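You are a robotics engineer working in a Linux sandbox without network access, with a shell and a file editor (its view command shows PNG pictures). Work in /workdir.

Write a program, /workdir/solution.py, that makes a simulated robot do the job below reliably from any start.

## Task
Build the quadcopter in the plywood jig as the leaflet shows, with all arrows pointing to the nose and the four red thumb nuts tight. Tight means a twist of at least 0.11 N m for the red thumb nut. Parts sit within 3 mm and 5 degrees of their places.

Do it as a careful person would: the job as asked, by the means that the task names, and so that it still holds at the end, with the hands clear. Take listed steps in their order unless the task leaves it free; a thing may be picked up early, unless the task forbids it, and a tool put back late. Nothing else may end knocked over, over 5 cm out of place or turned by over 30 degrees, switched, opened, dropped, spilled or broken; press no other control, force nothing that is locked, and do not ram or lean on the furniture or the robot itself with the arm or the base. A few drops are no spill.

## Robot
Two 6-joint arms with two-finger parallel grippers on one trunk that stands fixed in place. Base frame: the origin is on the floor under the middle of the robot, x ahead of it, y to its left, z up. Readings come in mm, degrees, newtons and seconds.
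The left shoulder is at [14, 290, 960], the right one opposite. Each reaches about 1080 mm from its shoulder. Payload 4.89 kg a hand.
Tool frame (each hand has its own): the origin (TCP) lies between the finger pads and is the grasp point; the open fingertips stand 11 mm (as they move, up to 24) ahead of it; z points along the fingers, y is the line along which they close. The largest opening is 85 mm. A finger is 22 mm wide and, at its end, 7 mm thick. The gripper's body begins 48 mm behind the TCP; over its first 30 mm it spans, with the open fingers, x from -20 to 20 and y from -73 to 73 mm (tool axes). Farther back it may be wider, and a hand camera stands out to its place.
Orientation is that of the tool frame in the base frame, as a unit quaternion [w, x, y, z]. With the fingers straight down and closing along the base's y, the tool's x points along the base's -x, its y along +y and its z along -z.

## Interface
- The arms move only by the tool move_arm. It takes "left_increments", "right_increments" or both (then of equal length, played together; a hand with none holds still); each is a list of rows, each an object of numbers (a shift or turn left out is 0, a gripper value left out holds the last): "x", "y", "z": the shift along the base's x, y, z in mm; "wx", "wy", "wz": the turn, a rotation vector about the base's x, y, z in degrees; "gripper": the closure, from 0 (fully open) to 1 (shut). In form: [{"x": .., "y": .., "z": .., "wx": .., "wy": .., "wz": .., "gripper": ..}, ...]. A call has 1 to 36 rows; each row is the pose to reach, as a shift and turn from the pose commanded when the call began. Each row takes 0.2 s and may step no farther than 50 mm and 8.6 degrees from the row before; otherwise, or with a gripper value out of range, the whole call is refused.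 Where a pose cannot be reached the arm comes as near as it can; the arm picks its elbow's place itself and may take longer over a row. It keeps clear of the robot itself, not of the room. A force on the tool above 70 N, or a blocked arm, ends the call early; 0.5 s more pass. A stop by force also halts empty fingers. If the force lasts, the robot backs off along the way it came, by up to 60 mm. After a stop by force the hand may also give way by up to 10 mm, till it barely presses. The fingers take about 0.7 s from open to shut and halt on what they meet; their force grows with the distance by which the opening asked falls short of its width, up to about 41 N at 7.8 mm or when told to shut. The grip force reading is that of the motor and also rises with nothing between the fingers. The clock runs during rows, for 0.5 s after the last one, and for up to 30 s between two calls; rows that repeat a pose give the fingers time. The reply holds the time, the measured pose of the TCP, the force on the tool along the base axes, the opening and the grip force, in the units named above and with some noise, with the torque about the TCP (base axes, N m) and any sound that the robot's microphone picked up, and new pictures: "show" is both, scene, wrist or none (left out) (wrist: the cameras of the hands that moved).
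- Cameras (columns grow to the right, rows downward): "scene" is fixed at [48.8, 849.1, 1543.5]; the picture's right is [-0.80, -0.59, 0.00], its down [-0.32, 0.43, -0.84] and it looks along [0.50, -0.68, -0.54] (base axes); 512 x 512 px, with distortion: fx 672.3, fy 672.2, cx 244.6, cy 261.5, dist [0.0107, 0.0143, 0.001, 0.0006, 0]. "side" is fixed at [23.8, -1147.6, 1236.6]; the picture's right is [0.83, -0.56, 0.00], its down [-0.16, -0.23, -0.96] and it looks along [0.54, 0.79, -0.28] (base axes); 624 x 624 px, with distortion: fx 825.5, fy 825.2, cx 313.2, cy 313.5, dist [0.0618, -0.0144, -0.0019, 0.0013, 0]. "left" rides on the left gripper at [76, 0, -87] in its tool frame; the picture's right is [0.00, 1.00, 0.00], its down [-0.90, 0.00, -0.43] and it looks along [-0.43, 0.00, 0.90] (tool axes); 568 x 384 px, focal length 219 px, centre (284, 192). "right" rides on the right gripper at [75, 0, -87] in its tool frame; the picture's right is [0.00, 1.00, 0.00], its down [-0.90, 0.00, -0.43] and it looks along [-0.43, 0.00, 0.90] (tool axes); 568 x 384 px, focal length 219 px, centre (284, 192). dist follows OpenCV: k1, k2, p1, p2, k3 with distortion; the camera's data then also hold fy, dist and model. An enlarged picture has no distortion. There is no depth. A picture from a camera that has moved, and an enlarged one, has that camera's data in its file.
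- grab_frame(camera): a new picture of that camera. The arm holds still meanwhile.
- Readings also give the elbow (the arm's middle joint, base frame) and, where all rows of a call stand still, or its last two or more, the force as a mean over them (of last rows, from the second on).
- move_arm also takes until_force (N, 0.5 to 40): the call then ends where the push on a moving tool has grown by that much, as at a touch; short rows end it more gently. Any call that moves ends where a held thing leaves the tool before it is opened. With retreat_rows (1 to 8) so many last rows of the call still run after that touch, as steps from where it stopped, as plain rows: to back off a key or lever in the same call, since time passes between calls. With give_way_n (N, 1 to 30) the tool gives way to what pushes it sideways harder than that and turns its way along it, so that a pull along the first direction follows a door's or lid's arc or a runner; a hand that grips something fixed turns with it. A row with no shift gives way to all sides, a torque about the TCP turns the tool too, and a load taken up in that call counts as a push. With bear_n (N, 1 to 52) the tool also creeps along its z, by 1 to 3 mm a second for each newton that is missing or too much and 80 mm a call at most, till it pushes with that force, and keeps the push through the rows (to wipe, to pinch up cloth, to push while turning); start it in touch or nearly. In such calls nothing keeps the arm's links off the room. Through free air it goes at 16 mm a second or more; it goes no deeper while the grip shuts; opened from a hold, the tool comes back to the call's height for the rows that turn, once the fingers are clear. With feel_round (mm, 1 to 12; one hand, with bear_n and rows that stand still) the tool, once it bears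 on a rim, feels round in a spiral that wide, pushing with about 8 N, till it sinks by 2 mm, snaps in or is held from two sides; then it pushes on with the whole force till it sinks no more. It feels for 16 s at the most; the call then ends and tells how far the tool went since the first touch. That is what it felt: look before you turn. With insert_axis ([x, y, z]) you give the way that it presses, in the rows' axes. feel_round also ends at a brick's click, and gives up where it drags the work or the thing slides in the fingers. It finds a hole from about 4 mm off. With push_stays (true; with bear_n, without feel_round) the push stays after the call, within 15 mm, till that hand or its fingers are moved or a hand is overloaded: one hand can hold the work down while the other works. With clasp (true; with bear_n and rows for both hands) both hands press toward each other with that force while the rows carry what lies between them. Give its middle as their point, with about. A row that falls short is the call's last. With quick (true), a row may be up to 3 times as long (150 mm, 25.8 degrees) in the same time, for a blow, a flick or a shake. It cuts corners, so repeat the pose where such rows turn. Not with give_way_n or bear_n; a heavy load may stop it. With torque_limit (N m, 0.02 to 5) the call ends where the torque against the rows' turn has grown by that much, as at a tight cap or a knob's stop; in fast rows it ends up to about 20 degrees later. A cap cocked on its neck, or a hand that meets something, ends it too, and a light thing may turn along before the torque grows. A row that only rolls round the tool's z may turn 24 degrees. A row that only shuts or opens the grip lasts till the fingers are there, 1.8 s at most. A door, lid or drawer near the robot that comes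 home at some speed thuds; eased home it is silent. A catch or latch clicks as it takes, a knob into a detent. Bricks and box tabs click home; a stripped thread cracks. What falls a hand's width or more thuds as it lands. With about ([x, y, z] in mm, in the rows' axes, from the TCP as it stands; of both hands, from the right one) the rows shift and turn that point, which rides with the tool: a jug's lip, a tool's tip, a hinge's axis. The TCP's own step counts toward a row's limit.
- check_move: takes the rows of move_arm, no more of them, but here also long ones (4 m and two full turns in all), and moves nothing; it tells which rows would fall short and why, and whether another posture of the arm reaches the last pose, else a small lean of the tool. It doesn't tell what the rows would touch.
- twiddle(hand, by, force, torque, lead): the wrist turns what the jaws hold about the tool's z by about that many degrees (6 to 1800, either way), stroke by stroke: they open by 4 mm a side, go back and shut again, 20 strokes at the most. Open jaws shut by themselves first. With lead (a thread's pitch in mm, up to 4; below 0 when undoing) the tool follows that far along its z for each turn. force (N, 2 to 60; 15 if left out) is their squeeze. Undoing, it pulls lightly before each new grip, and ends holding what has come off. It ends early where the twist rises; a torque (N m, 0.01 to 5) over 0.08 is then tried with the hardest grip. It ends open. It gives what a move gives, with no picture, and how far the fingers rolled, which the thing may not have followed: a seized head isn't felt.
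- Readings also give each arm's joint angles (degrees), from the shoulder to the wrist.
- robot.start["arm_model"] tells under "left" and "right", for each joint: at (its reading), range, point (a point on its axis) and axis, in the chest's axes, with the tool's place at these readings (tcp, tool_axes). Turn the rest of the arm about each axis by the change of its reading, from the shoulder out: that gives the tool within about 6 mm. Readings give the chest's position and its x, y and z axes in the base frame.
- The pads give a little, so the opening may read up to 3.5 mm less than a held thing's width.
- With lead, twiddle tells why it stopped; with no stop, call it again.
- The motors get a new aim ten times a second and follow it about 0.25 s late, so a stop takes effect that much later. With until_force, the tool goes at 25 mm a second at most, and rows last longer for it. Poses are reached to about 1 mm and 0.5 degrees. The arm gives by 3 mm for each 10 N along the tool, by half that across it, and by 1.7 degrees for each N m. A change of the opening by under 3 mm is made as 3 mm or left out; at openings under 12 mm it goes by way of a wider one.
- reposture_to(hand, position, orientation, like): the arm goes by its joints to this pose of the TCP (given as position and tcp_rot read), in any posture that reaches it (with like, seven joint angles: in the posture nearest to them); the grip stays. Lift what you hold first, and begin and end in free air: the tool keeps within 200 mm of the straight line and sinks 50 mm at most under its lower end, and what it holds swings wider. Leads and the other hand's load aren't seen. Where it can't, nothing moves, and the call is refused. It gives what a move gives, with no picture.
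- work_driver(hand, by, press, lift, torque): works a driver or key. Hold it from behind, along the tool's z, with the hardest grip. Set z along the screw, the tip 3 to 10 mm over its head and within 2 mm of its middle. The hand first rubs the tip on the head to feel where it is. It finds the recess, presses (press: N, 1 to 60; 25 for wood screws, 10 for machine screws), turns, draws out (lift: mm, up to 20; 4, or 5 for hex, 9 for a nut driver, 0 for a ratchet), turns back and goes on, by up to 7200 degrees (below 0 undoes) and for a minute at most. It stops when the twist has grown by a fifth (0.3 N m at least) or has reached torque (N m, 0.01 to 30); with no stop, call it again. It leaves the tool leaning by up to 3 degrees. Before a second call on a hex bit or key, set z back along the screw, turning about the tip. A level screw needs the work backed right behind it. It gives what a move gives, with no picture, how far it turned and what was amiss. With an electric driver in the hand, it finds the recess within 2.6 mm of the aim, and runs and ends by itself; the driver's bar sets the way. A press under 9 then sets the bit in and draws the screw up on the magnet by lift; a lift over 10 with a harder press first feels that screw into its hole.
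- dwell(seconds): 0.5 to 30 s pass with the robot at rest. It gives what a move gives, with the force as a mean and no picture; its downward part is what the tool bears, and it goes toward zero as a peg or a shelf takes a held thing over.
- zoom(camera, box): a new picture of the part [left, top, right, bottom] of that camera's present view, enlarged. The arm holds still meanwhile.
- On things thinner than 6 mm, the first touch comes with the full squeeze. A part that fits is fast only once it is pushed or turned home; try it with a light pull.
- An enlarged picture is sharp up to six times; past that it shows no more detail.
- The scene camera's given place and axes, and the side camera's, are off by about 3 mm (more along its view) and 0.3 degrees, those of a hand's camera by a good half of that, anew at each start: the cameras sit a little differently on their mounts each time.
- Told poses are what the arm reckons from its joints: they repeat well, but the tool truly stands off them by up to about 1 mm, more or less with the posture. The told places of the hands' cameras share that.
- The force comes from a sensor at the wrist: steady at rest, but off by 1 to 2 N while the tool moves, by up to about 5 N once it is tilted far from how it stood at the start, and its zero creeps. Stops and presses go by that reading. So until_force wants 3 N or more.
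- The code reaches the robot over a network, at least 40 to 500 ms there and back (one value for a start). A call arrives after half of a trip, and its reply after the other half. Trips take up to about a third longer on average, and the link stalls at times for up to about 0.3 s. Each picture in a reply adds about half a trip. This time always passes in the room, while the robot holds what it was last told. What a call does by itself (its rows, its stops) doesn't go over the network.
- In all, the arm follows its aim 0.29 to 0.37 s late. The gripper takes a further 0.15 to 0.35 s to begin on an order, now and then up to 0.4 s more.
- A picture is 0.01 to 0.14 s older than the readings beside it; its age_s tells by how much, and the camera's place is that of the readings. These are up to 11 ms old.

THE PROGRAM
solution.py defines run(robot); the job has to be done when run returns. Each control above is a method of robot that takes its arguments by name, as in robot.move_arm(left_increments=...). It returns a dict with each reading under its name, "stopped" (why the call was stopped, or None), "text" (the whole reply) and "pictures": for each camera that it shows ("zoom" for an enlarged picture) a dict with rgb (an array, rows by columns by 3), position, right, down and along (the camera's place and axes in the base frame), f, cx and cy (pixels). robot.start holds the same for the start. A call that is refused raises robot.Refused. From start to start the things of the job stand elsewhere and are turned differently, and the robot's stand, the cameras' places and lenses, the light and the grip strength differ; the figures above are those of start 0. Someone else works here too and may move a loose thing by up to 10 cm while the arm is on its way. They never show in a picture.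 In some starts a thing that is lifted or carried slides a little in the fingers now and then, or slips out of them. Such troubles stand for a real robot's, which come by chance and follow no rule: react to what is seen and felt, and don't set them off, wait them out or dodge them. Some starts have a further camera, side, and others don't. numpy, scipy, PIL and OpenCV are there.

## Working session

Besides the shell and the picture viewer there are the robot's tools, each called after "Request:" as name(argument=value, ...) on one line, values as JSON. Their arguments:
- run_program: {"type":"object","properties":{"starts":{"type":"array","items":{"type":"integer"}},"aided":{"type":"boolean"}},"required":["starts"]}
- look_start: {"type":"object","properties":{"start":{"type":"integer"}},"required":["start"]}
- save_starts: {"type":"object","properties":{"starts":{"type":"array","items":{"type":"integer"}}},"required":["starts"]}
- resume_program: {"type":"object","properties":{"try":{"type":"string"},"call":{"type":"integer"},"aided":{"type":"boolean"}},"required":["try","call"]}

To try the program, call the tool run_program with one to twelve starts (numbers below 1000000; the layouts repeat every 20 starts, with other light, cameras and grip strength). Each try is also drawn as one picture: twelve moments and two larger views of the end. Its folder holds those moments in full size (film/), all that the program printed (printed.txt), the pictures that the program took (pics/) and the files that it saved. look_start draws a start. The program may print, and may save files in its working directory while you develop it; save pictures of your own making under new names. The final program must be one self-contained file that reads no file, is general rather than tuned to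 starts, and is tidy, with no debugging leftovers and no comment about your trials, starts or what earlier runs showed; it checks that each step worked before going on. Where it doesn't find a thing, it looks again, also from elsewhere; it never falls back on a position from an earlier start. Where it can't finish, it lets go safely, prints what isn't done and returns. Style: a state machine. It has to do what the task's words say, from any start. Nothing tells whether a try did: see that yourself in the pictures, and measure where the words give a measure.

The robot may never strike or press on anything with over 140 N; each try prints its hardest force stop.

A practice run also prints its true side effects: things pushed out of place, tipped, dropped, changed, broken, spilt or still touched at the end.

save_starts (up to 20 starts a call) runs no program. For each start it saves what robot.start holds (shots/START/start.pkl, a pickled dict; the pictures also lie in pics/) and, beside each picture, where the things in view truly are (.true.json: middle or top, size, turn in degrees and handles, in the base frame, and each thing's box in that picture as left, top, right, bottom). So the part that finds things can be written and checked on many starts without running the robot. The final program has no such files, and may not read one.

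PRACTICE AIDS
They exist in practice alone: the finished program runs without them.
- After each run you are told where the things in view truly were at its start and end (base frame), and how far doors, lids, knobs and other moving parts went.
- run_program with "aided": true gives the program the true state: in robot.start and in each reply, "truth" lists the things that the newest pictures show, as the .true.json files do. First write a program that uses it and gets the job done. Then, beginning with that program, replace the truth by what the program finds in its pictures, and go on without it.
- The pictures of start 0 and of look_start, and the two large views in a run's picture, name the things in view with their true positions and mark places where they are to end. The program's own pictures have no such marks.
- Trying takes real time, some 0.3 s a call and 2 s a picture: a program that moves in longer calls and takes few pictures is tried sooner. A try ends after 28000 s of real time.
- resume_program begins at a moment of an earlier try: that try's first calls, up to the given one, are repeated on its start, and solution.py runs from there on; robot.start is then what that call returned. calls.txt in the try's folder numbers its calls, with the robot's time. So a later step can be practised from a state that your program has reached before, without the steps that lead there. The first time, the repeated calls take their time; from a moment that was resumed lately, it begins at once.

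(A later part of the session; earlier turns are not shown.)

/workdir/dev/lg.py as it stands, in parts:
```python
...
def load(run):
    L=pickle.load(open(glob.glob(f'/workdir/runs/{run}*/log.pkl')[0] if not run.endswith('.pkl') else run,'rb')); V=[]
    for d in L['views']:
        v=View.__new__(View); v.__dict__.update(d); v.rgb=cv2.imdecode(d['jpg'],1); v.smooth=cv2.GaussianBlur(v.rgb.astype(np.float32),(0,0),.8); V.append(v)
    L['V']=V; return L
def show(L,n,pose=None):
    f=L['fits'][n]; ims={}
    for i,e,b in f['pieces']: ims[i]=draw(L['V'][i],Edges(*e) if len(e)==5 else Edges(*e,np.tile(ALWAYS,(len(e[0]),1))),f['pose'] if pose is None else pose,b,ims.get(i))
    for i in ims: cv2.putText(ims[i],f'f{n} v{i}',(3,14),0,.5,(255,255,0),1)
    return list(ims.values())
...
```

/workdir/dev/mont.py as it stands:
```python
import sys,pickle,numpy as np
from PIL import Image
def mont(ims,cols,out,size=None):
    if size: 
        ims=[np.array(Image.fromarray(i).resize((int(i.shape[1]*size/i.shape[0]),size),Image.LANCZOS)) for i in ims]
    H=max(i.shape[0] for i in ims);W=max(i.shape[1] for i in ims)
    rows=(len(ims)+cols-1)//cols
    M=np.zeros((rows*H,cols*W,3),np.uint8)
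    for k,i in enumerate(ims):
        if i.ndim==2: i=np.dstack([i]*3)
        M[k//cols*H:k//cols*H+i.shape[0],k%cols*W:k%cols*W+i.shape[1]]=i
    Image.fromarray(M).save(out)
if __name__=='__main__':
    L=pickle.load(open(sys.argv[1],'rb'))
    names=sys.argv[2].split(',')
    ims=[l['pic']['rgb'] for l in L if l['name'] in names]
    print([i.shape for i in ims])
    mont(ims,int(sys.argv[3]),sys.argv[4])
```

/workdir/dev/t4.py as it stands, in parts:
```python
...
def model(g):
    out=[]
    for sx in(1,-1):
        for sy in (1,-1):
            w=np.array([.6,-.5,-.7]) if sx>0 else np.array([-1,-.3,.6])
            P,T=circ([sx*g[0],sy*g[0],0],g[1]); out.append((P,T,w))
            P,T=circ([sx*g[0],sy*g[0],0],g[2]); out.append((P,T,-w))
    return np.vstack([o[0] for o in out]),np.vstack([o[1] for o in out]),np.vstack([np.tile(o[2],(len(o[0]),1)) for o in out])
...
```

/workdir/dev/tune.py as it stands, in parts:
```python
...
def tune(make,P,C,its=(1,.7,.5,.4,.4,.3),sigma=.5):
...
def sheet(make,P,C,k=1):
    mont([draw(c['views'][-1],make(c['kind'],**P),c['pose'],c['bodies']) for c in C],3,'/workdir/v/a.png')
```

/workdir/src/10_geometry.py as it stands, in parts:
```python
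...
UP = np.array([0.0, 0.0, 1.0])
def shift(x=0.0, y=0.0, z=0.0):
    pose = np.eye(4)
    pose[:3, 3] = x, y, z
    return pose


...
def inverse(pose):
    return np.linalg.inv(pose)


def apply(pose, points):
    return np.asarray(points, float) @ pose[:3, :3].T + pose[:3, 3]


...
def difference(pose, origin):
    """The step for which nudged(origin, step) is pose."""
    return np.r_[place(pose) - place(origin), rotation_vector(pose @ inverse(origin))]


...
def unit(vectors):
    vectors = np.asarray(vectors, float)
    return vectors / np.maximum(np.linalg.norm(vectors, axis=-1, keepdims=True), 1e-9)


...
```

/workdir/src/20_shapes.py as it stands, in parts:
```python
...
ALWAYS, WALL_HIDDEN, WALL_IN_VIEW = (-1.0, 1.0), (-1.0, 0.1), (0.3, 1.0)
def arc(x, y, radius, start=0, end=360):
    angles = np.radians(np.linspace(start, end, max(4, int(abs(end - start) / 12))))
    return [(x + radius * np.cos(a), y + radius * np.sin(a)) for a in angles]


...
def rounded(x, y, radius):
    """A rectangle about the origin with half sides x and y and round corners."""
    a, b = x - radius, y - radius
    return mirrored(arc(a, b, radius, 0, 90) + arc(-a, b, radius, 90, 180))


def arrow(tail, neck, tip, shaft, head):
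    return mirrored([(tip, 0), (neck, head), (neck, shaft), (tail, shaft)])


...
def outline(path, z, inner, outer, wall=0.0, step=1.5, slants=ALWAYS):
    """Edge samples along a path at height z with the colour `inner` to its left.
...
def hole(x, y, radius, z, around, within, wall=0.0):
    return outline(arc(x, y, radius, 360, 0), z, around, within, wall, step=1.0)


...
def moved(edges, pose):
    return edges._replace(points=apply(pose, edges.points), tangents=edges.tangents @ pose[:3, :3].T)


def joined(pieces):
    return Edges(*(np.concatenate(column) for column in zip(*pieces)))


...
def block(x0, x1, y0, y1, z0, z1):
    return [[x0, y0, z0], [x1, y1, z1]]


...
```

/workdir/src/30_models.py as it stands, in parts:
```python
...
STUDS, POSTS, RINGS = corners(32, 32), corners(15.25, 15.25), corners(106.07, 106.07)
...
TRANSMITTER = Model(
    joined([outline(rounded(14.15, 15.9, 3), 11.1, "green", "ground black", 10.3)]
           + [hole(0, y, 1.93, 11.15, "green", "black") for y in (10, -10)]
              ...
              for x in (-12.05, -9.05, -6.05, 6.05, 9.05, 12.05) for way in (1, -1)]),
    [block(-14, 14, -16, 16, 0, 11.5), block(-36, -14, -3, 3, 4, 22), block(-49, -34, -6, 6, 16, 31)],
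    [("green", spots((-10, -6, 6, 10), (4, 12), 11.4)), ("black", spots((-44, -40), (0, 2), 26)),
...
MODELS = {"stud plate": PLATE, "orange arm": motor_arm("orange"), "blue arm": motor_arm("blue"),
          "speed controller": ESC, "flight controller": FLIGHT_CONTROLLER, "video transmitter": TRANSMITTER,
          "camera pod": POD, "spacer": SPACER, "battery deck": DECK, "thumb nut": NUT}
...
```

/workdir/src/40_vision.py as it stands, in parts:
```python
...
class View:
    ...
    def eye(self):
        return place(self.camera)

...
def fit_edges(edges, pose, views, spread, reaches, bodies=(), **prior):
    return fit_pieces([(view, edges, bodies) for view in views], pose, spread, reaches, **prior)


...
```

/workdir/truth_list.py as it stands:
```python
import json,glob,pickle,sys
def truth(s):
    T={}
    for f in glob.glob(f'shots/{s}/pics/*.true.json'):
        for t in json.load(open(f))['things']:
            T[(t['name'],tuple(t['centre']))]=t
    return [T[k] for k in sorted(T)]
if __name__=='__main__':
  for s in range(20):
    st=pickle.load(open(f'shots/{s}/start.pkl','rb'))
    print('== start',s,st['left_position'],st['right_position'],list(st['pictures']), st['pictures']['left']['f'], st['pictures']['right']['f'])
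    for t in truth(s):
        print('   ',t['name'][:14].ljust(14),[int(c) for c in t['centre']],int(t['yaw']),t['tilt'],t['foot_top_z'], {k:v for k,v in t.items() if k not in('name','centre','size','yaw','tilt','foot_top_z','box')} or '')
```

```bash
cd /workdir/dev; cat lg.py; cat tune.py | head -60; cat ../src/40_vision.py; cat ../src/20_shapes.py
```

```text
from core import *
def load(run):
    L=pickle.load(open(glob.glob(f'/workdir/runs/{run}*/log.pkl')[0] if not run.endswith('.pkl') else run,'rb')); V=[]
    for d in L['views']:
        v=View.__new__(View); v.__dict__.update(d); v.rgb=cv2.imdecode(d['jpg'],1); v.smooth=cv2.GaussianBlur(v.rgb.astype(np.float32),(0,0),.8); V.append(v)
    L['V']=V; return L
def show(L,n,pose=None):
    f=L['fits'][n]; ims={}
    for i,e,b in f['pieces']: ims[i]=draw(L['V'][i],Edges(*e) if len(e)==5 else Edges(*e,np.tile(ALWAYS,(len(e[0]),1))),f['pose'] if pose is None else pose,b,ims.get(i))
    for i in ims: cv2.putText(ims[i],f'f{n} v{i}',(3,14),0,.5,(255,255,0),1)
    return list(ims.values())
if __name__=='__main__':
    L=load(sys.argv[1]); ims=[]
    for a in sys.argv[2:]:
        if a[0]=='v':
            im=(255*(L['V'][int(a[1:])].rgb/255.)**.75).astype(np.uint8); cv2.putText(im,a,(3,14),0,.5,(255,255,0),1); ims.append(im)
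        else: ims+=show(L,int(a))
    mont(ims,min(3,len(ims)),'/workdir/v/a.png')
from lg import *
from scipy.spatial import cKDTree
RUNS=['018_start2'+s for s in '023458']+['018_start31','016']
def cases(kinds,whos=('approach','measure_held','check'),runs=RUNS,minsup=.6):
    out=[]
    for r in runs:
        L=load(r)
        for n,f in enumerate(L['fits']):
            if f['kind'] in kinds and f['who'] in whos and not (f['who']=='approach' and len(f['pieces'])==1):
                V=[L['V'][i] for i,_,_ in f['pieces']]
                if f['who']=='measure_held' and V[0].state!='lift': continue
                out.append(dict(tag=(r[-2:],n,f['who']),kind=f['kind'],pose=f['pose'],start=f['pose'],views=V,spread=f['spread'],axes=f['kw'].get('axes',np.eye(3)),bodies=f['pieces'][0][2]))
        del L
    return out
def tune(make,P,C,its=(1,.7,.5,.4,.4,.3),sigma=.5):
    names=list(P); x=np.array([P[k] for k in names],float); x0=x.copy()
    for reach in its:
        H=np.eye(len(x))/sigma**2*30; g=-(x-x0)/sigma**2*30; cache={}
        for c in C:
            k=c['kind']
            if k not in cache:
                E=make(k,**dict(zip(names,x))); D=[]
                for i in range(len(x)):
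                    E2=make(k,**dict(zip(names,x+1e-5*np.eye(len(x))[i])))
                    both=lambda e:np.r_[e.points,e.points-np.outer(e.walls,UP)]
                    D.append((both(E2)-both(E))/1e-5)
                cache[k]=E,np.array(D),cKDTree(both(E))
            E,D,tree=cache[k]
            f=fit_edges(E,c['pose'],c['views'],c['spread'],(reach,reach),c['bodies'],expected=c['start'],axes=c['axes']); c['pose']=f.pose; c['sup']=f.support
            local,eyes,normals,w=(np.concatenate(q) for q in zip(*[match_edges(v,E,f.pose,reach,c['bodies']) for v in c['views']]))
            if len(w)<8: continue
            idx=tree.query(local)[1]; pts=apply(f.pose,local); e=((pts-eyes)*normals).sum(1)
            A=np.c_[normals,np.radians(np.cross(pts-place(f.pose),normals))]
            B=np.einsum('pnk,nk->np',D[:,idx],normals@f.pose[:3,:3]); t=w/(1+(e/(.4*reach))**2)**2/.4**2
            fr=np.kron(np.eye(2),c['axes']); K=fr@np.diag(1/np.array(c['spread'],float)**2)@fr.T
            AA=A.T@(A*t[:,None])+K; AB=A.T@(B*t[:,None]); ra=-A.T@(t*e)-K@difference(f.pose,c['start'])
            H+=B.T@(B*t[:,None])-AB.T@np.linalg.solve(AA,AB); g+=-B.T@(t*e)-AB.T@np.linalg.solve(AA,ra)
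        x+=np.linalg.solve(H,g)
    out=dict(zip(names,x.round(2).tolist())); print(out)
    for who in ('approach','measure_held','check'): print(who,np.percentile([c['sup'] for c in C if c['tag'][2]==who] or [0],[0,20,50,100]))
    return out
def sheet(make,P,C,k=1):
    mont([draw(c['views'][-1],make(c['kind'],**P),c['pose'],c['bodies']) for c in C],3,'/workdir/v/a.png')
# ---------------------------------------------------------------- pictures

CAMERA = shift(75.0, 0.0, -87.2) @ turn(y=-25.46) @ turn(z=90)
PICTURE_SIZE = np.array([568, 384])
FOCAL = 219.4

Fit = namedtuple("Fit", "pose support count")


class View:
    """A hand camera's picture.  `mount` is the camera's true pose in the tool frame."""

    def __init__(self, picture, mount=CAMERA, opening=None):
        u, _, vt = np.linalg.svd(np.array([picture["right"], picture["down"], picture["along"]]).T)
        told = shift(*picture["position"])
        told[:3, :3] = u @ vt
        self.tool = told @ inverse(CAMERA)
        self.camera = self.tool @ mount
        self.fingers = [] if opening is None else [(self.tool, gripper_blocks(opening, margin=1.5))]
        self.focal = picture["f"]
        self.centre = np.array([picture["cx"], picture["cy"]]) - 0.5
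        self.rgb = np.asarray(picture["rgb"])
        self.smooth = cv2.GaussianBlur(self.rgb.astype(np.float32), (0, 0), 0.8)

    @property
    def eye(self):
        return place(self.camera)

    def depth(self, points):
        return np.maximum((points - self.eye) @ self.camera[:3, 2], 1e-3)

    def project(self, points):
        local = (points - self.eye) @ self.camera[:3, :2]
        return self.centre + self.focal * local / self.depth(points)[..., None]

    def rays(self, pixels):
        flat = (np.asarray(pixels, float) - self.centre) / self.focal
        return flat @ self.camera[:3, :2].T + self.camera[:3, 2]

    def on_level(self, pixels, z):
        rays = self.rays(pixels)
        return self.eye + rays * ((z - self.eye[2]) / np.minimum(rays[..., 2:], -1e-3))

    def contains(self, pixels, margin=0):
        size = np.array(self.rgb.shape[1::-1])
        return ((pixels >= margin) & (pixels <= size - 1 - margin)).all(-1)

    def sees(self, points, bodies=(), margin=2):
        seen = self.contains(self.project(points), margin)
        if seen.any():
            seen[seen] = ~hidden(self.eye, points[seen], [*self.fingers, *bodies])
        return seen


def sample(image, pixels):
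    pixels = np.clip(pixels, -10, 5000).astype(np.float32)
    return cv2.remap(image, pixels[..., 0], pixels[..., 1], cv2.INTER_LINEAR, borderMode=cv2.BORDER_REPLICATE)


def match_edges(view, edges, pose, reach, bodies):
    """Look across each visible edge sample, up to `reach` mm, for its step in colour.

    Gives for each sample its place (part frame), the eye, the unit normal of the plane through
    the eye and the step found, and a weight: 0 where there was no step.
    """
    eye = apply(inverse(pose), view.eye)
    outward = np.cross(edges.tangents, UP)
    slant = (unit(eye - edges.points) * outward).sum(1)
    local = edges.points - np.outer(edges.walls * (slant > 0), UP)
    points = apply(pose, local)
    seen = view.sees(points, bodies, margin=4) & (edges.slants[:, 0] <= slant) & (slant <= edges.slants[:, 1])
    if not seen.any():
        return np.zeros((0, 3)), np.zeros((0, 3)), np.zeros((0, 3)), np.zeros(0)
    local, points = local[seen], points[seen]
    pixels = view.project(points)
    along = unit(view.project(points + 0.05 * edges.tangents[seen] @ pose[:3, :3].T) - pixels)
    across = np.c_[along[:, 1], -along[:, 0]]
    scale = view.focal / np.median(view.depth(points))
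    span = max(reach * scale, 2.0)
    offsets = np.arange(-span - 1.5, span + 1.6, 0.5)
    lines = pixels[:, None] + offsets[:, None] * across[:, None]
    side = along[:, None] * min(0.3 * scale, 2.0)
    profile = sum(sample(view.smooth, lines + k * side) for k in (-1, 0, 1)) / 3
    change, offsets, contrast = (profile[:, 4:] - profile[:, :-4]) / 2, offsets[2:-2], edges.contrast[seen, None]
    slope = np.where(contrast.any(2), (change * contrast).sum(2), np.linalg.norm(change, axis=2))
    before, here, after = slope[:, :-2], slope[:, 1:-1], slope[:, 2:]
    peaks = np.where((here >= before) & (here > after), np.maximum(here, 0), 0)
    best = np.argmax(np.sqrt(peaks) * np.exp(-0.5 * (offsets[1:-1] / span) ** 2), axis=1)
    row = np.arange(len(best))
    a, b, c = before[row, best], here[row, best], after[row, best]
    found = pixels + across * (offsets[1 + best] + 0.25 * (a - c) / np.minimum(a - 2 * b + c, -1e-6))[:, None]
    normals = unit(np.cross(view.rays(found), view.rays(found + along)))
    return local, np.tile(view.eye, (len(local), 1)), normals, np.clip((peaks[row, best] - 2.0) / 6.0, 0, 1)


def fit_pieces(pieces, pose, spread, reaches, expected=None, axes=np.eye(3)):
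    """Refine a pose so that its edges lie on those in the views.

    A piece is (view, edges, the bodies that may hide them).  `spread` is how far the pose may
    be expected to lie from `expected`, along and about `axes`.  The fit's support is the share
    of the visible samples that found their edge.
    """
    expected = pose if expected is None else expected
    frame = np.kron(np.eye(2), axes)
    stiffness = frame @ np.diag(1 / np.array(spread, float) ** 2) @ frame.T
    for reach in reaches:
        matches = [match_edges(view, edges, pose, reach, bodies) for view, edges, bodies in pieces]
        local, eyes, normals, weights = (np.concatenate(column) for column in zip(*matches))
        if len(local) < 8:
            return Fit(pose, 0.0, len(local))
        for _ in range(4):
            points = apply(pose, local)
            errors = ((points - eyes) * normals).sum(1)
            slopes = np.c_[normals, np.radians(np.cross(points - place(pose), normals))]
            trust = weights / (1 + (errors / (0.3 * reach)) ** 2) ** 2 / 0.4 ** 2
            step = np.linalg.solve(slopes.T @ (slopes * trust[:, None]) + stiffness,
                                   -slopes.T @ (trust * errors) - stiffness @ difference(pose, expected))
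            pose = nudged(pose, step)
    return Fit(pose, float(np.mean((weights > 0.2) & (np.abs(errors) < 0.4))), len(local))


def fit_edges(edges, pose, views, spread, reaches, bodies=(), **prior):
    return fit_pieces([(view, edges, bodies) for view in views], pose, spread, reaches, **prior)


def camera_mount(pictures):
    """The camera's pose on the hand from pictures of the open fingers, or None."""
    views, edges = [View(picture) for picture in pictures], open_gripper_edges()
    tool = views[0].tool
    fits = []
    for guess in sorted(itertools.product((0, -3, 3), repeat=3), key=norm):
        fits.append(fit_edges(edges, tool @ shift(*guess), views, spread=(3, 3, 3, 0.3, 0.3, 0.3),
                              reaches=(3, 2, 1, 0.6, 0.3, 0.2), expected=tool))
        if fits[-1].support > 0.93:
            break
    best = max(fits, key=lambda fit: fit.support)
    return inverse(best.pose) @ views[0].camera if best.support > 0.8 else None

# ---------------------------------------------------------------- shapes

COLOUR = {name: np.array(rgb, float) for name, rgb in {
    "black": (25, 26, 30), "grey": (95, 95, 102), "white": (200, 200, 200),
    "ground": (140, 140, 110), "wood": (165, 130, 85), "orange": (205, 95, 30),
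    "blue": (35, 80, 165), "yellow": (200, 165, 30), "gold": (175, 130, 35),
    "purple": (75, 35, 115), "green": (25, 100, 45), "red": (165, 25, 25),
    "bench": (120, 150, 130), "paper": (190, 160, 170)}.items()}

Edges = namedtuple("Edges", "points tangents walls contrast slants")
# From where an edge counts: a range of the sine of the angle at which its wall shows.
ALWAYS, WALL_HIDDEN, WALL_IN_VIEW = (-1.0, 1.0), (-1.0, 0.1), (0.3, 1.0)


def arc(x, y, radius, start=0, end=360):
    angles = np.radians(np.linspace(start, end, max(4, int(abs(end - start) / 12))))
    return [(x + radius * np.cos(a), y + radius * np.sin(a)) for a in angles]


def rectangle(x0, x1, y0, y1):
    return [(x1, y0), (x1, y1), (x0, y1), (x0, y0), (x1, y0)]


def rounded(x, y, radius):
    """A rectangle about the origin with half sides x and y and round corners."""
    a, b = x - radius, y - radius
    return mirrored(arc(a, b, radius, 0, 90) + arc(-a, b, radius, 90, 180))


def arrow(tail, neck, tip, shaft, head):
    return mirrored([(tip, 0), (neck, head), (neck, shaft), (tail, shaft)])


def mirrored(left_half):
    """A closed outline from its left half, which runs from the nose to the tail."""
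    return left_half + [(x, -y) for x, y in reversed(left_half)] + left_half[:1]


def corners(x, y):
    return [(x, y), (-x, y), (-x, -y), (x, -y)]


def outline(path, z, inner, outer, wall=0.0, step=1.5, slants=ALWAYS):
    """Edge samples along a path at height z with the colour `inner` to its left.

    `outer` may name several colours.  With the same colour on both sides, any step in colour
    counts.  `wall` is how far the inner colour runs down the side, for silhouettes.
    """
    path = np.array(path, float)
    legs = np.diff(path, axis=0)
    lengths = np.linalg.norm(legs, axis=1)
    path, legs, lengths = path[:-1][lengths > 1e-6], legs[lengths > 1e-6], lengths[lengths > 1e-6]
    ends = np.cumsum(lengths)
    count = max(int(round(ends[-1] / step)), 2 if len(legs) == 1 else 12)
    along = (np.arange(count) + 0.5) * ends[-1] / count
    leg = np.searchsorted(ends, along)
    tangents = unit(legs[leg])
    points = path[leg] + tangents * (along - ends[leg] + lengths[leg])[:, None]
    contrast = unit(sum(unit(COLOUR[inner] - COLOUR[name]) for name in outer.split()))
    return Edges(np.c_[points, np.full(count, z)], np.c_[tangents, np.zeros(count)], np.full(count, float(wall)),
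                 np.tile(contrast, (count, 1)), np.tile(slants, (count, 1)))


def hole(x, y, radius, z, around, within, wall=0.0):
    return outline(arc(x, y, radius, 360, 0), z, around, within, wall, step=1.0)


def flanks(left_path, z, inner, outer, wall=0.0):
    """An open outline on the left side, running tailward, and its mirror image."""
    right_path = [(x, -y) for x, y in reversed(left_path)]
    return joined([outline(path, z, inner, outer, wall) for path in (left_path, right_path)])


def moved(edges, pose):
    return edges._replace(points=apply(pose, edges.points), tangents=edges.tangents @ pose[:3, :3].T)


def joined(pieces):
    return Edges(*(np.concatenate(column) for column in zip(*pieces)))


def spots(xs, ys, z):
    """A grid of points at height z, mirrored to both sides."""
    return np.array([(x, side * y, z) for x in xs for y in ys for side in (1, -1)], float)


def ring_spots(x, radius, z):
    return np.array([(a, b, z) for a, b in arc(x, 0, radius)[::3]])


def block(x0, x1, y0, y1, z0, z1):
    return [[x0, y0, z0], [x1, y1, z1]]


def column(x, y, radius, z0, z1):
    return block(x - radius, x + radius, y - radius, y + radius, z0, z1)


def drum(x, y, radius, z0, z1):
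    """Two crossed blocks that enclose an upright cylinder more closely than one."""
    return [block(x - a, x + a, y - b, y + b, z0, z1) for a, b in itertools.permutations((radius, 0.71 * radius))]


def hidden(eye, points, bodies):
    """Which points a body hides from the eye.  A body is (pose, blocks)."""
    result = np.zeros(len(points), bool)
    for pose, blocks in bodies:
        local = inverse(pose)
        start = apply(local, eye)
        rays = apply(local, points) - start
        rays[np.abs(rays) < 1e-9] = 1e-9
        crossings = (np.asarray(blocks)[:, :, None, :] - start) / rays
        enter, leave = crossings.min(1).max(2), crossings.max(1).min(2)
        short_of_point = 1 - 0.5 / np.linalg.norm(rays, axis=1)
        result |= ((enter < leave) & (enter < short_of_point) & (leave > 0)).any(0)
    return result
```

```bash
cd /workdir/dev; cat core.py; cat > t50.py <<'P'
from lg import *
ims=[]
for r,n in (('019_start26',86),('019_start31',89),('019_start37',92)):
    L=load(r); f=L['fits'][n]
    ims+=show(L,n,f['start'])+show(L,n)
ims=[cv2.resize(i,None,fx=1.4,fy=1.4) for i in ims]
mont(ims,2,'/workdir/v/a.png')
P
python t50.py
```

```text
import glob,pickle,sys,time
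sys.path.insert(0,'/workdir/dev'); sys.path.insert(0,'/workdir')
for _f in sorted(glob.glob('/workdir/src/*.py')): exec(compile(open(_f).read(),_f,'exec'))
np.set_printoptions(precision=2, suppress=True, linewidth=170)
from mont import mont
from truth_list import truth
def log(s):
    return pickle.load(open(glob.glob(f'/workdir/runs/00[89]_start{s}/log.pkl')[0],'rb'))
def mount_from(c): 
    m=turn(*c[3:])@CAMERA; m[:3,3]=place(CAMERA)+c[:3]; return m
def draw(view,edges,pose,bodies=(),im=None,reach=0.4,k=1):
    im=cv2.resize((255*(view.rgb/255.)**0.75).astype(np.uint8),None,fx=k,fy=k,interpolation=cv2.INTER_CUBIC) if im is None else im
    l,_,n,w=match_edges(view,edges,pose,reach,bodies)
    if len(l):
        P=apply(pose,l); e=abs(((P-view.eye)*n).sum(1))
        for p,ok in zip((view.project(P)+.5)*k-.5,(w>.2)&(e<.25)):
            cv2.circle(im,(int(p[0]*16),int(p[1]*16)),14,(0,255,0) if ok else (255,0,255),-1,cv2.LINE_AA,4)
    return im
JIGS={0:(785,-20,180),1:(785,130,180),2:(785,130,180),3:(785,130,180),4:(785,-20,180),5:(785,30,180),6:(715,176,135),7:(835,130,180),8:(785,-20,180),9:(785,80,180),10:(785,80,180),11:(785,130,180),12:(835,-20,180),13:(785,80,180),14:(785,80,180),15:(712,179,135),16:(785,30,180),17:(785,30,180),18:(785,80,180),19:(835,80,180)}
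MT=pickle.load(open('/workdir/dev/mounts.pkl','rb'))
NAME={'stud plate':'stud plate','orange motor arm':'orange arm','blue motor arm':'blue arm','speed controller':'speed controller','flight controller':'flight controller','video transmitter':'video transmitter','camera pod':'camera pod','frame spacer':'spacer','battery deck':'battery deck','red thumb nut':'thumb nut'}
CENTRE={'stud plate':(0,0,24.5),'orange arm':(90.8,0,14.6),'blue arm':(90.8,0,14.6),'speed controller':(-5.3,0,5.3),'flight controller':(0,0,4.5),'video transmitter':(-17.5,0,15.6),'camera pod':(5.5,0,12.3),'spacer':(0,0,15),'battery deck':(0,0,2.5),'thumb nut':(0,0,6)}
def true_pose(t):
    k=NAME[t['name']]
    return k,level_pose(*t['centre'],t['yaw']-(0 if 'arm' in k else 90))@shift(*(-np.array(CENTRE[k])))
def survey(s): return [View(l['pic'],MT[s,l['hand']],85) for l in log(s) if l['name']=='survey']
```

View /workdir/v/a.png

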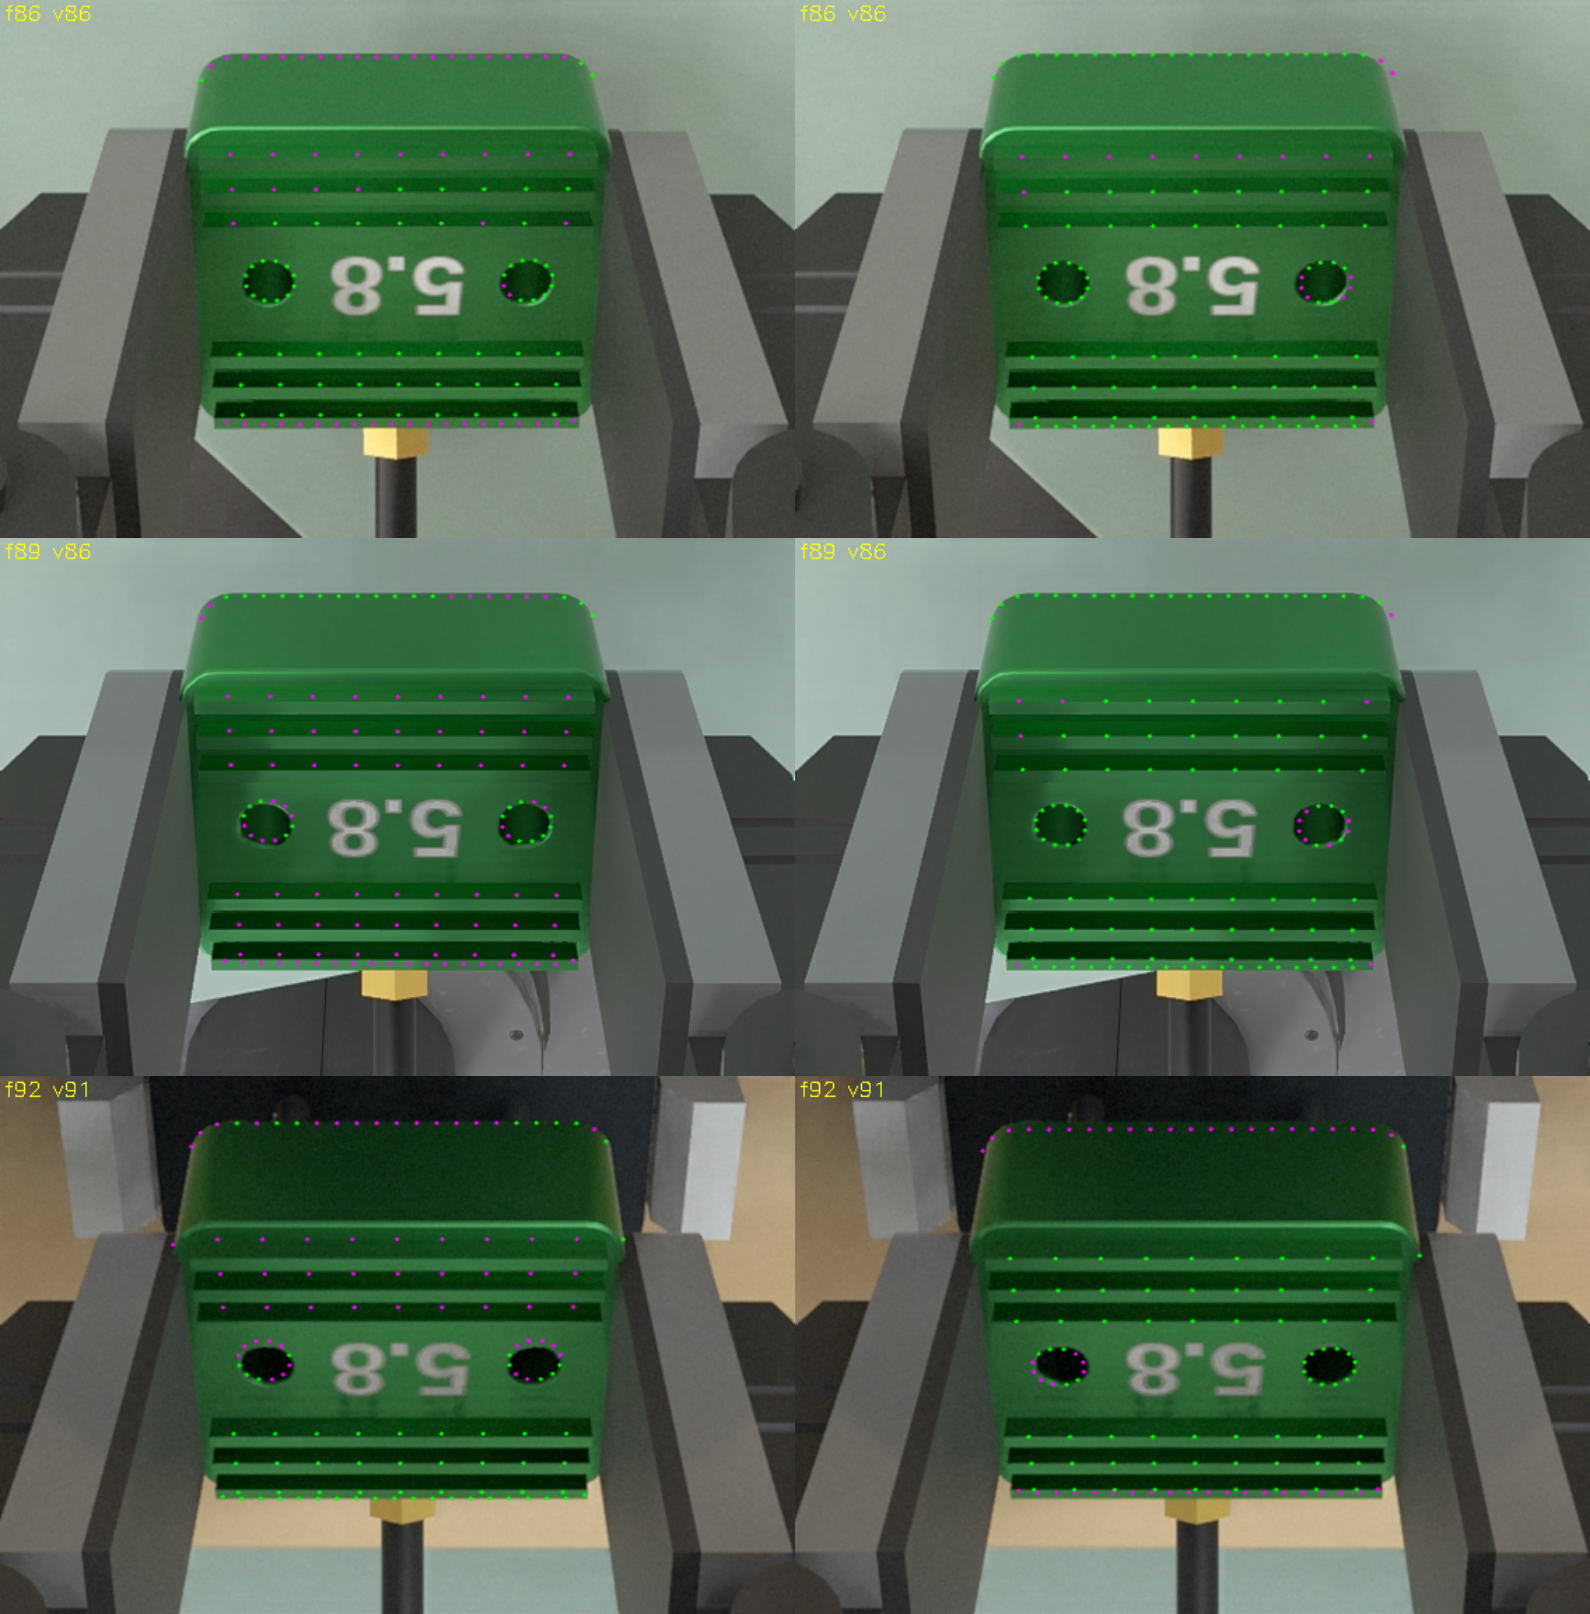

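```bash
cd /workdir/dev; cat > t51.py <<'P'
from tune import *
import tune as T
RUNS=['019_start'+s for s in '20 23 26 27 29 31 32 35 37'.split()]
C=[]
for r in RUNS:
    L=load(r)
    for n,f in enumerate(L['fits']):
        if f['kind']!='video transmitter': continue
        V=[L['V'][i] for i,_,_ in f['pieces']]
        if f['who']=='approach' and len(V)==2:
            st=f['start'].copy(); st[2,3]=740 if st[2,3]<746 else 752
            C.append(dict(tag=(r[-2:],n,f['who']),kind=f['kind'],pose=f['pose'],start=st,views=V,spread=(2,2,.5,.1,.1,3),axes=np.eye(3),bodies=()))
        elif f['who']=='measure_held' and V[0].state=='lift':
            ac=V[0].tool[:3,1]; ah=unit(np.cross(ac,UP))
            C.append(dict(tag=(r[-2:],n,f['who']),kind=f['kind'],pose=f['start'],start=f['start'],views=V,spread=(.6,.3,.3,.2,.5,.3),axes=np.c_[ah,ac,np.cross(ah,ac)],bodies=()))
    del L
pickle.dump(C,open('/tmp/vtx.pkl','wb'))
P
python t51.py; cat > t52.py <<'P'
from tune import *
C=pickle.load(open('/tmp/vtx.pkl','rb'))
def make(k,a,b,z,wall,hr,hz,f0,df,fw,fz):
    body=outline(rounded(a,b,3.0) if 0 else rounded(a,b,3), z, "green", "ground black", wall)
    body=body._replace(slants=np.where(np.abs(body.tangents[:,1:2])>.5,[-.5,1],body.slants))
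    return joined([body]+[hole(0,y,hr,hz,'green','black') for y in (10,-10)]
      +[outline([(x+fw*w,-14*w),(x+fw*w,14*w)],fz,'green','black',step=3,slants=WALL_IN_VIEW) for x in (-f0-2*df,-f0-df,-f0,f0,f0+df,f0+2*df) for w in (1,-1)]
      +[outline([((f0+2*df+fw)*w,-14*w),((f0+2*df+fw)*w,14*w)],fz,'green','ground black',slants=(-1,-.62)) for w in (1,-1)])
P=tune(make,dict(a=14.1,b=15.93,z=11.1,wall=10.3,hr=1.93,hz=11.1,f0=6.05,df=3,fw=.45,fz=12.8),C,its=(.7,.5,.4,.4,.3,.3))
for c in C:
    if c['tag'][2]!='approach': print(c['tag'],round(c['sup'],2),difference(c['pose'],c['start']).reshape(2,3)@c['axes'][:,:].round(3).reshape(3,3).T.T.reshape(3,3) if 0 else (difference(c['pose'],c['start']).reshape(2,3)@c['axes']).ravel())
H=[c for c in C if c['tag'][2]!='approach']; A=[c for c in C if c['tag'][2]=='approach']
sheet(make,P,H[:6]+A[:3])
P
python t52.py
```

```text
{'a': 13.97, 'b': 15.92, 'z': 11.07, 'wall': 10.31, 'hr': 1.94, 'hz': 10.99, 'f0': 6.02, 'df': 3.01, 'fw': 0.52, 'fz': 13.0}
approach [0.54 0.77 0.91 0.92]
measure_held [0.24 0.74 0.78 0.82]
check [0. 0. 0. 0.]
('20', 85, 'measure_held') 0.24 [-0.11 -0.01 -0.02 -0.   -0.01  0.01]
('23', 85, 'measure_held') 0.78 [-0.14 -0.06 -0.02  0.02 -0.06 -0.05]
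('23', 90, 'measure_held') 0.81 [ 0.32 -0.01  0.09 -0.   -0.05  0.01]
('26', 86, 'measure_held') 0.74 [ 0.28 -0.09  0.07  0.01 -0.   -0.01]
('27', 84, 'measure_held') 0.78 [ 0.22 -0.08  0.09  0.01 -0.15 -0.  ]
('27', 89, 'measure_held') 0.82 [-0.08 -0.05 -0.08  0.01  0.22 -0.  ]
('29', 94, 'measure_held') 0.69 [-0.34  0.04 -0.06 -0.01 -0.16  0.01]
('31', 89, 'measure_held') 0.79 [ 0.43 -0.07  0.12 -0.   -0.07  0.03]
('32', 88, 'measure_held') 0.79 [ 0.02  0.1   0.01  0.01 -0.03 -0.03]
('35', 84, 'measure_held') 0.78 [ 0.16 -0.07  0.03  0.    0.    0.01]
('37', 88, 'measure_held') 0.82 [ 0.25  0.02  0.07  0.    0.   -0.02]
```

View /workdir/v/a.png

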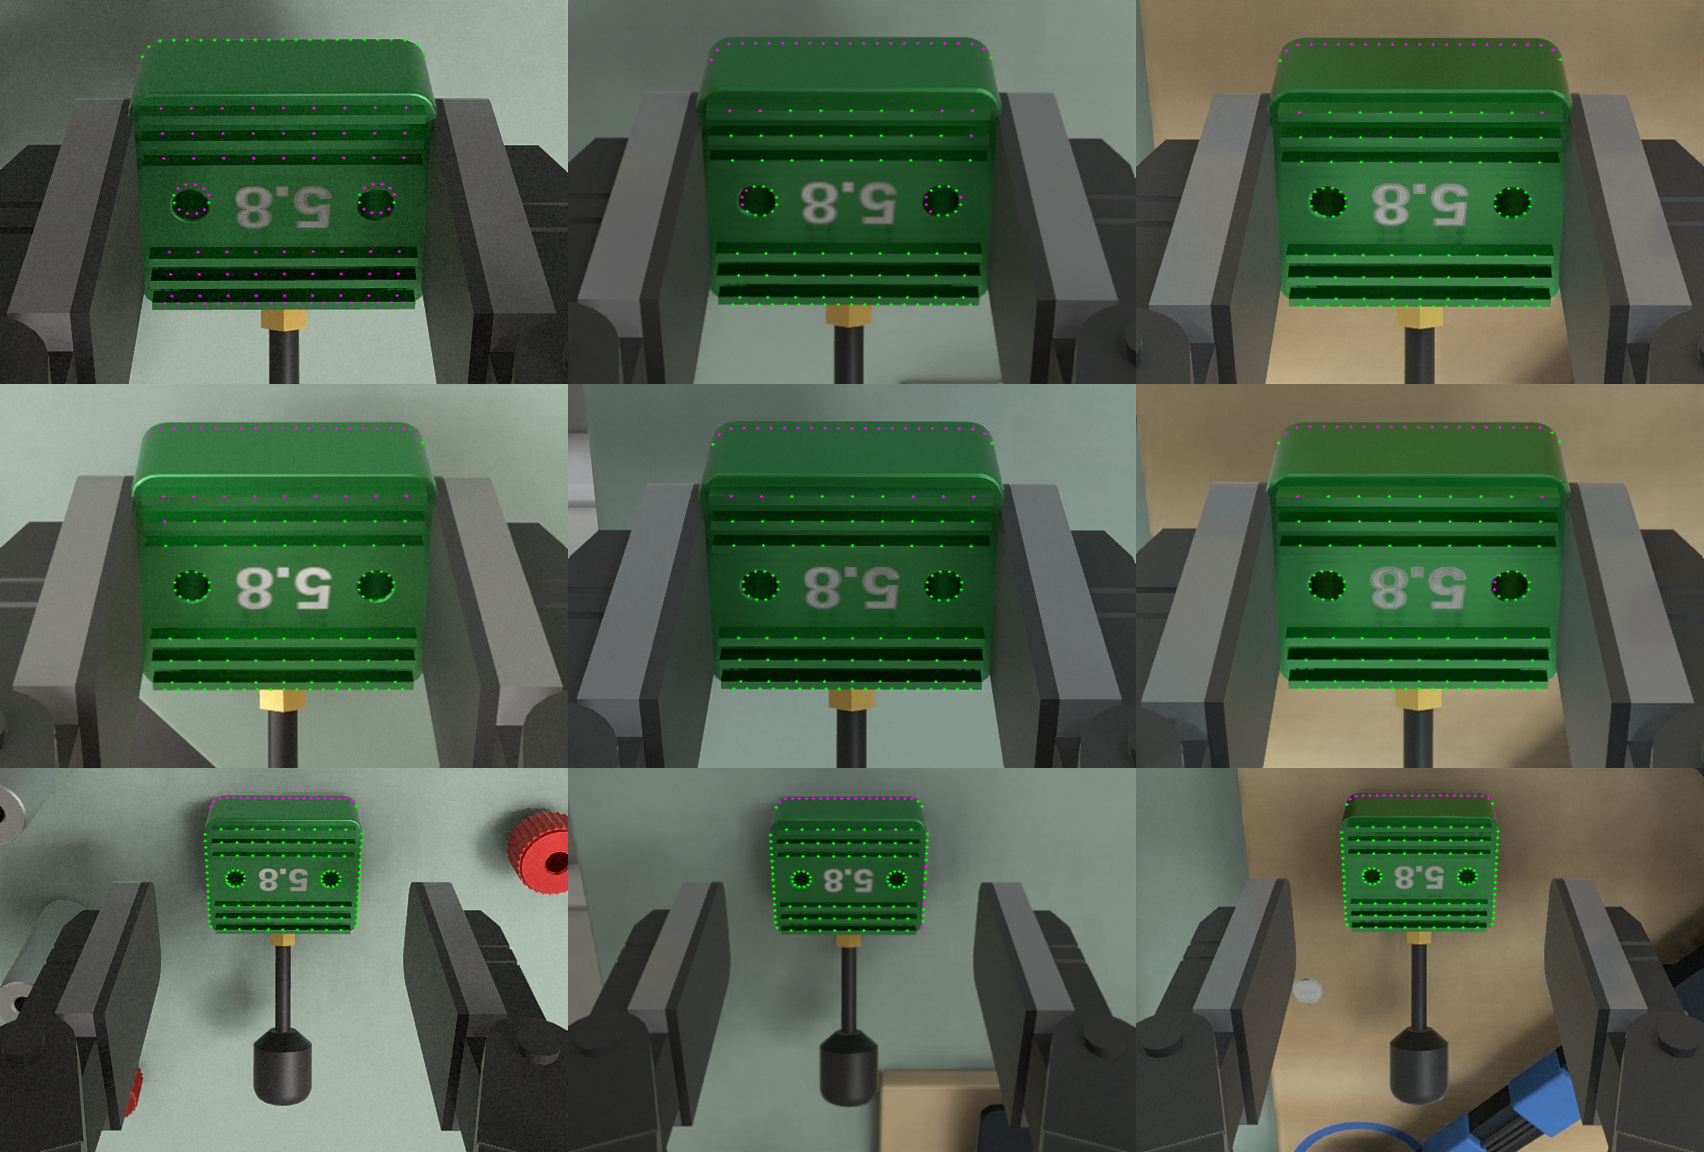

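```bash
cd /workdir/dev; sed -i 's/dict(a=14.1,b=15.93,z=11.1,wall=10.3,hr=1.93,hz=11.1,f0=6.05,df=3,fw=.45,fz=12.8),C,its=(.7,.5,.4,.4,.3,.3))/dict(a=14,b=15.93,z=11,wall=11,hr=1.93,hz=11,f0=6,df=3,fw=.5,fz=13),C,its=(1,.7,.5,.4,.4,.3,.3))/' t52.py; python t52.py; cat > t53.py <<'P'
# bias of a free fit of held parts right after lifting
from lg import *
import collections
R=collections.defaultdict(list)
for r in ['019_start'+s for s in '20 23 26 27 29 31 32 35 37'.split()]:
    L=load(r)
    for n,f in enumerate(L['fits']):
        if f['who']=='measure_held':
            V=L['V'][f['pieces'][0][0]]
            if V.state!='lift': continue
            held=inverse(V.tool)@f['start']; model=MODELS[f['kind']]
            pads = apply(inverse(held), [0, 0, 15])
            edges, expected = moved(model.edges, shift(*-pads)), V.tool @ held @ shift(*pads)
            ac=V.tool[:3,1]; ah=unit(np.cross(ac,UP)); axes=np.c_[ah,ac,np.cross(ah,ac)]
            fit=fit_edges(edges,expected,[V],(1.5, 0.3, 4, 0.2, 5, 0.3),(1.5,1,.6,.4,.3),axes=axes)
            R[f['kind']].append(np.r_[(difference(fit.pose,expected).reshape(2,3)@axes).ravel()[[0,1,2,4]],fit.support])
    del L
for k,v in R.items(): v=np.array(v); print(f'{k:20s}',len(v),'median',np.median(v,0),'mad',1.48*np.median(abs(v-np.median(v,0)),0))
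P
python t53.py
```

```text
{'a': 14.0, 'b': 15.94, 'z': 10.83, 'wall': 11.15, 'hr': 1.93, 'hz': 11.05, 'f0': 6.01, 'df': 3.0, 'fw': 0.52, 'fz': 13.2}
approach [0.72 0.83 0.98 1.  ]
measure_held [0.87 0.93 0.97 1.  ]
check [0. 0. 0. 0.]
('20', 85, 'measure_held') 1.0 [ 0.46 -0.05  0.16 -0.01  0.09  0.03]
('23', 85, 'measure_held') 0.94 [-0.29 -0.09 -0.    0.02 -0.04 -0.06]
('23', 90, 'measure_held') 0.98 [ 0.14 -0.01  0.12  0.   -0.   -0.  ]
('26', 86, 'measure_held') 0.92 [ 0.12 -0.11  0.1   0.01  0.03 -0.01]
('27', 84, 'measure_held') 0.96 [ 0.06 -0.09  0.11  0.01 -0.13  0.  ]
('27', 89, 'measure_held') 0.97 [-0.15 -0.04 -0.15  0.    0.2  -0.  ]
('29', 94, 'measure_held') 0.87 [-0.55  0.08 -0.05 -0.01 -0.15  0.01]
('31', 89, 'measure_held') 0.97 [ 0.29 -0.09  0.12 -0.   -0.06  0.03]
('32', 88, 'measure_held') 0.97 [-0.16  0.14 -0.    0.   -0.02 -0.03]
('35', 84, 'measure_held') 0.93 [-0.   -0.08  0.05 -0.    0.03  0.02]
('37', 88, 'measure_held') 1.0 [ 0.11  0.07  0.03  0.01 -0.01 -0.03]
stud plate           9 median [-0.03 -0.05 -0.25 -0.03  0.95] mad [0.21 0.33 0.43 0.2  0.02]
orange arm           18 median [-0.09 -0.01  0.19  0.14  0.97] mad [0.15 0.28 0.3  0.2  0.01]
blue arm             18 median [-0.1   0.01  0.16  0.16  0.96] mad [0.23 0.15 0.22 0.25 0.02]
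speed controller     10 median [-0.05  0.07 -0.31 -1.33  0.94] mad [0.38 0.27 0.23 0.04 0.04]
flight controller    11 median [-0.15 -0.04  0.18 -0.11  0.97] mad [0.26 0.16 0.32 0.28 0.02]
camera pod           9 median [ 0.05  0.1  -0.25 -0.14  1.  ] mad [0.17 0.28 0.16 0.42 0.  ]
video transmitter    11 median [-0.95  0.02  1.76  1.03  0.88] mad [0.61 0.04 0.61 0.76 0.06]
spacer               32 median [ 0.01 -0.01  0.24 -0.18  0.91] mad [0.06 0.03 0.24 0.35 0.08]
battery deck         8 median [ 0.01 -0.08 -0.03 -0.1   0.96] mad [0.18 0.06 0.29 0.15 0.03]
thumb nut            33 median [ 0.04  0.01 -0.   -0.08  0.94] mad [0.19 0.13 0.27 0.22 0.06]
```

```bash
cd /workdir; python - <<'P'
import re
p='src/30_models.py'; s=open(p).read()
old=s[s.index('    joined([outline(rounded(14.15'):s.index('    [block(-14, 14, -16, 16, 0, 11.5)')]
new='''    joined([outline(rounded(14, 15.95, 3), 10.85, "green", "ground black", 11.15, slants=(-0.5, 1))]
           + [hole(0, y, 1.93, 11.05, "green", "black") for y in (10, -10)]
           + [outline([(x + 0.5 * way, -14 * way), (x + 0.5 * way, 14 * way)], 13.2, "green", "black", step=3, slants=WALL_IN_VIEW)
              for x in (-12, -9, -6, 6, 9, 12) for way in (1, -1)]
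           + [outline([(12.5 * way, -14 * way), (12.5 * way, 14 * way)], 13.2, "green", "ground black", slants=(-1, -0.62))
              for way in (1, -1)]),
'''
open(p,'w').write(s.replace(old,new))
P
cd dev; sed -i "s/'video transmitter'/sys.argv[1]/" t51.py; python t51.py "speed controller"; cat > t54.py <<'P'
from tune import *
C=pickle.load(open('/tmp/vtx.pkl','rb'))
def make(k,t,n,p,sh,hd,az,r,rz,hr,hz):
    return joined([outline(arrow(t, n, p, sh, hd), az, "black", "gold", step=1)]
           + [outline(arc(x, y, r), rz, "blue", "gold", step=1) for x, y in POSTS]
           + [hole(x, y, hr, hz, "blue", "black") for x, y in POSTS])
for c in C:
    if c['tag'][2]!='approach': c['spread']=(.6,.3,.3,.2,.1,.3)
P=tune(make,dict(t=-9,n=-1,p=9,sh=2.7,hd=7.4,az=9.6,r=3.35,rz=10.4,hr=1.8,hz=10.4),C,its=(1,.7,.5,.4,.4,.3,.3))
for c in C:
    if c['tag'][2]!='approach': print(c['tag'],round(c['sup'],2),(difference(c['pose'],c['start']).reshape(2,3)@c['axes']).ravel())
H=[c for c in C if c['tag'][2]!='approach']; A=[c for c in C if c['tag'][2]=='approach']
sheet(make,P,H[:3]+A[:3])
P
python t54.py
```

```text
{'t': -9.0, 'n': -0.92, 'p': 9.03, 'sh': 2.68, 'hd': 7.53, 'az': 9.5, 'r': 3.41, 'rz': 10.37, 'hr': 1.83, 'hz': 10.45}
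approach [0.92 0.95 0.98 0.99]
measure_held [0.88 0.9  0.96 0.99]
check [0. 0. 0. 0.]
('20', 55, 'measure_held') 0.9 [-0.19 -0.33 -0.07  0.04  0.   -0.1 ]
('23', 55, 'measure_held') 0.98 [ 0.43 -0.16 -0.02  0.02  0.   -0.  ]
('26', 56, 'measure_held') 0.95 [ 0.15  0.22 -0.05 -0.01  0.   -0.05]
('27', 54, 'measure_held') 0.99 [ 0.03  0.07  0.02 -0.01 -0.    0.02]
('29', 54, 'measure_held') 0.88 [-0.37  0.3   0.08 -0.03 -0.    0.05]
('29', 59, 'measure_held') 0.98 [ 0.33 -0.03  0.01 -0.    0.    0.02]
('31', 54, 'measure_held') 0.98 [-0.37 -0.29 -0.06  0.02 -0.    0.02]
('32', 58, 'measure_held') 0.91 [-0.33  0.28 -0.1  -0.   -0.   -0.07]
('35', 54, 'measure_held') 0.97 [ 0.23  0.2   0.13 -0.01 -0.   -0.01]
('37', 58, 'measure_held') 0.89 [ 0.01  0.08  0.01 -0.01  0.    0.01]
```

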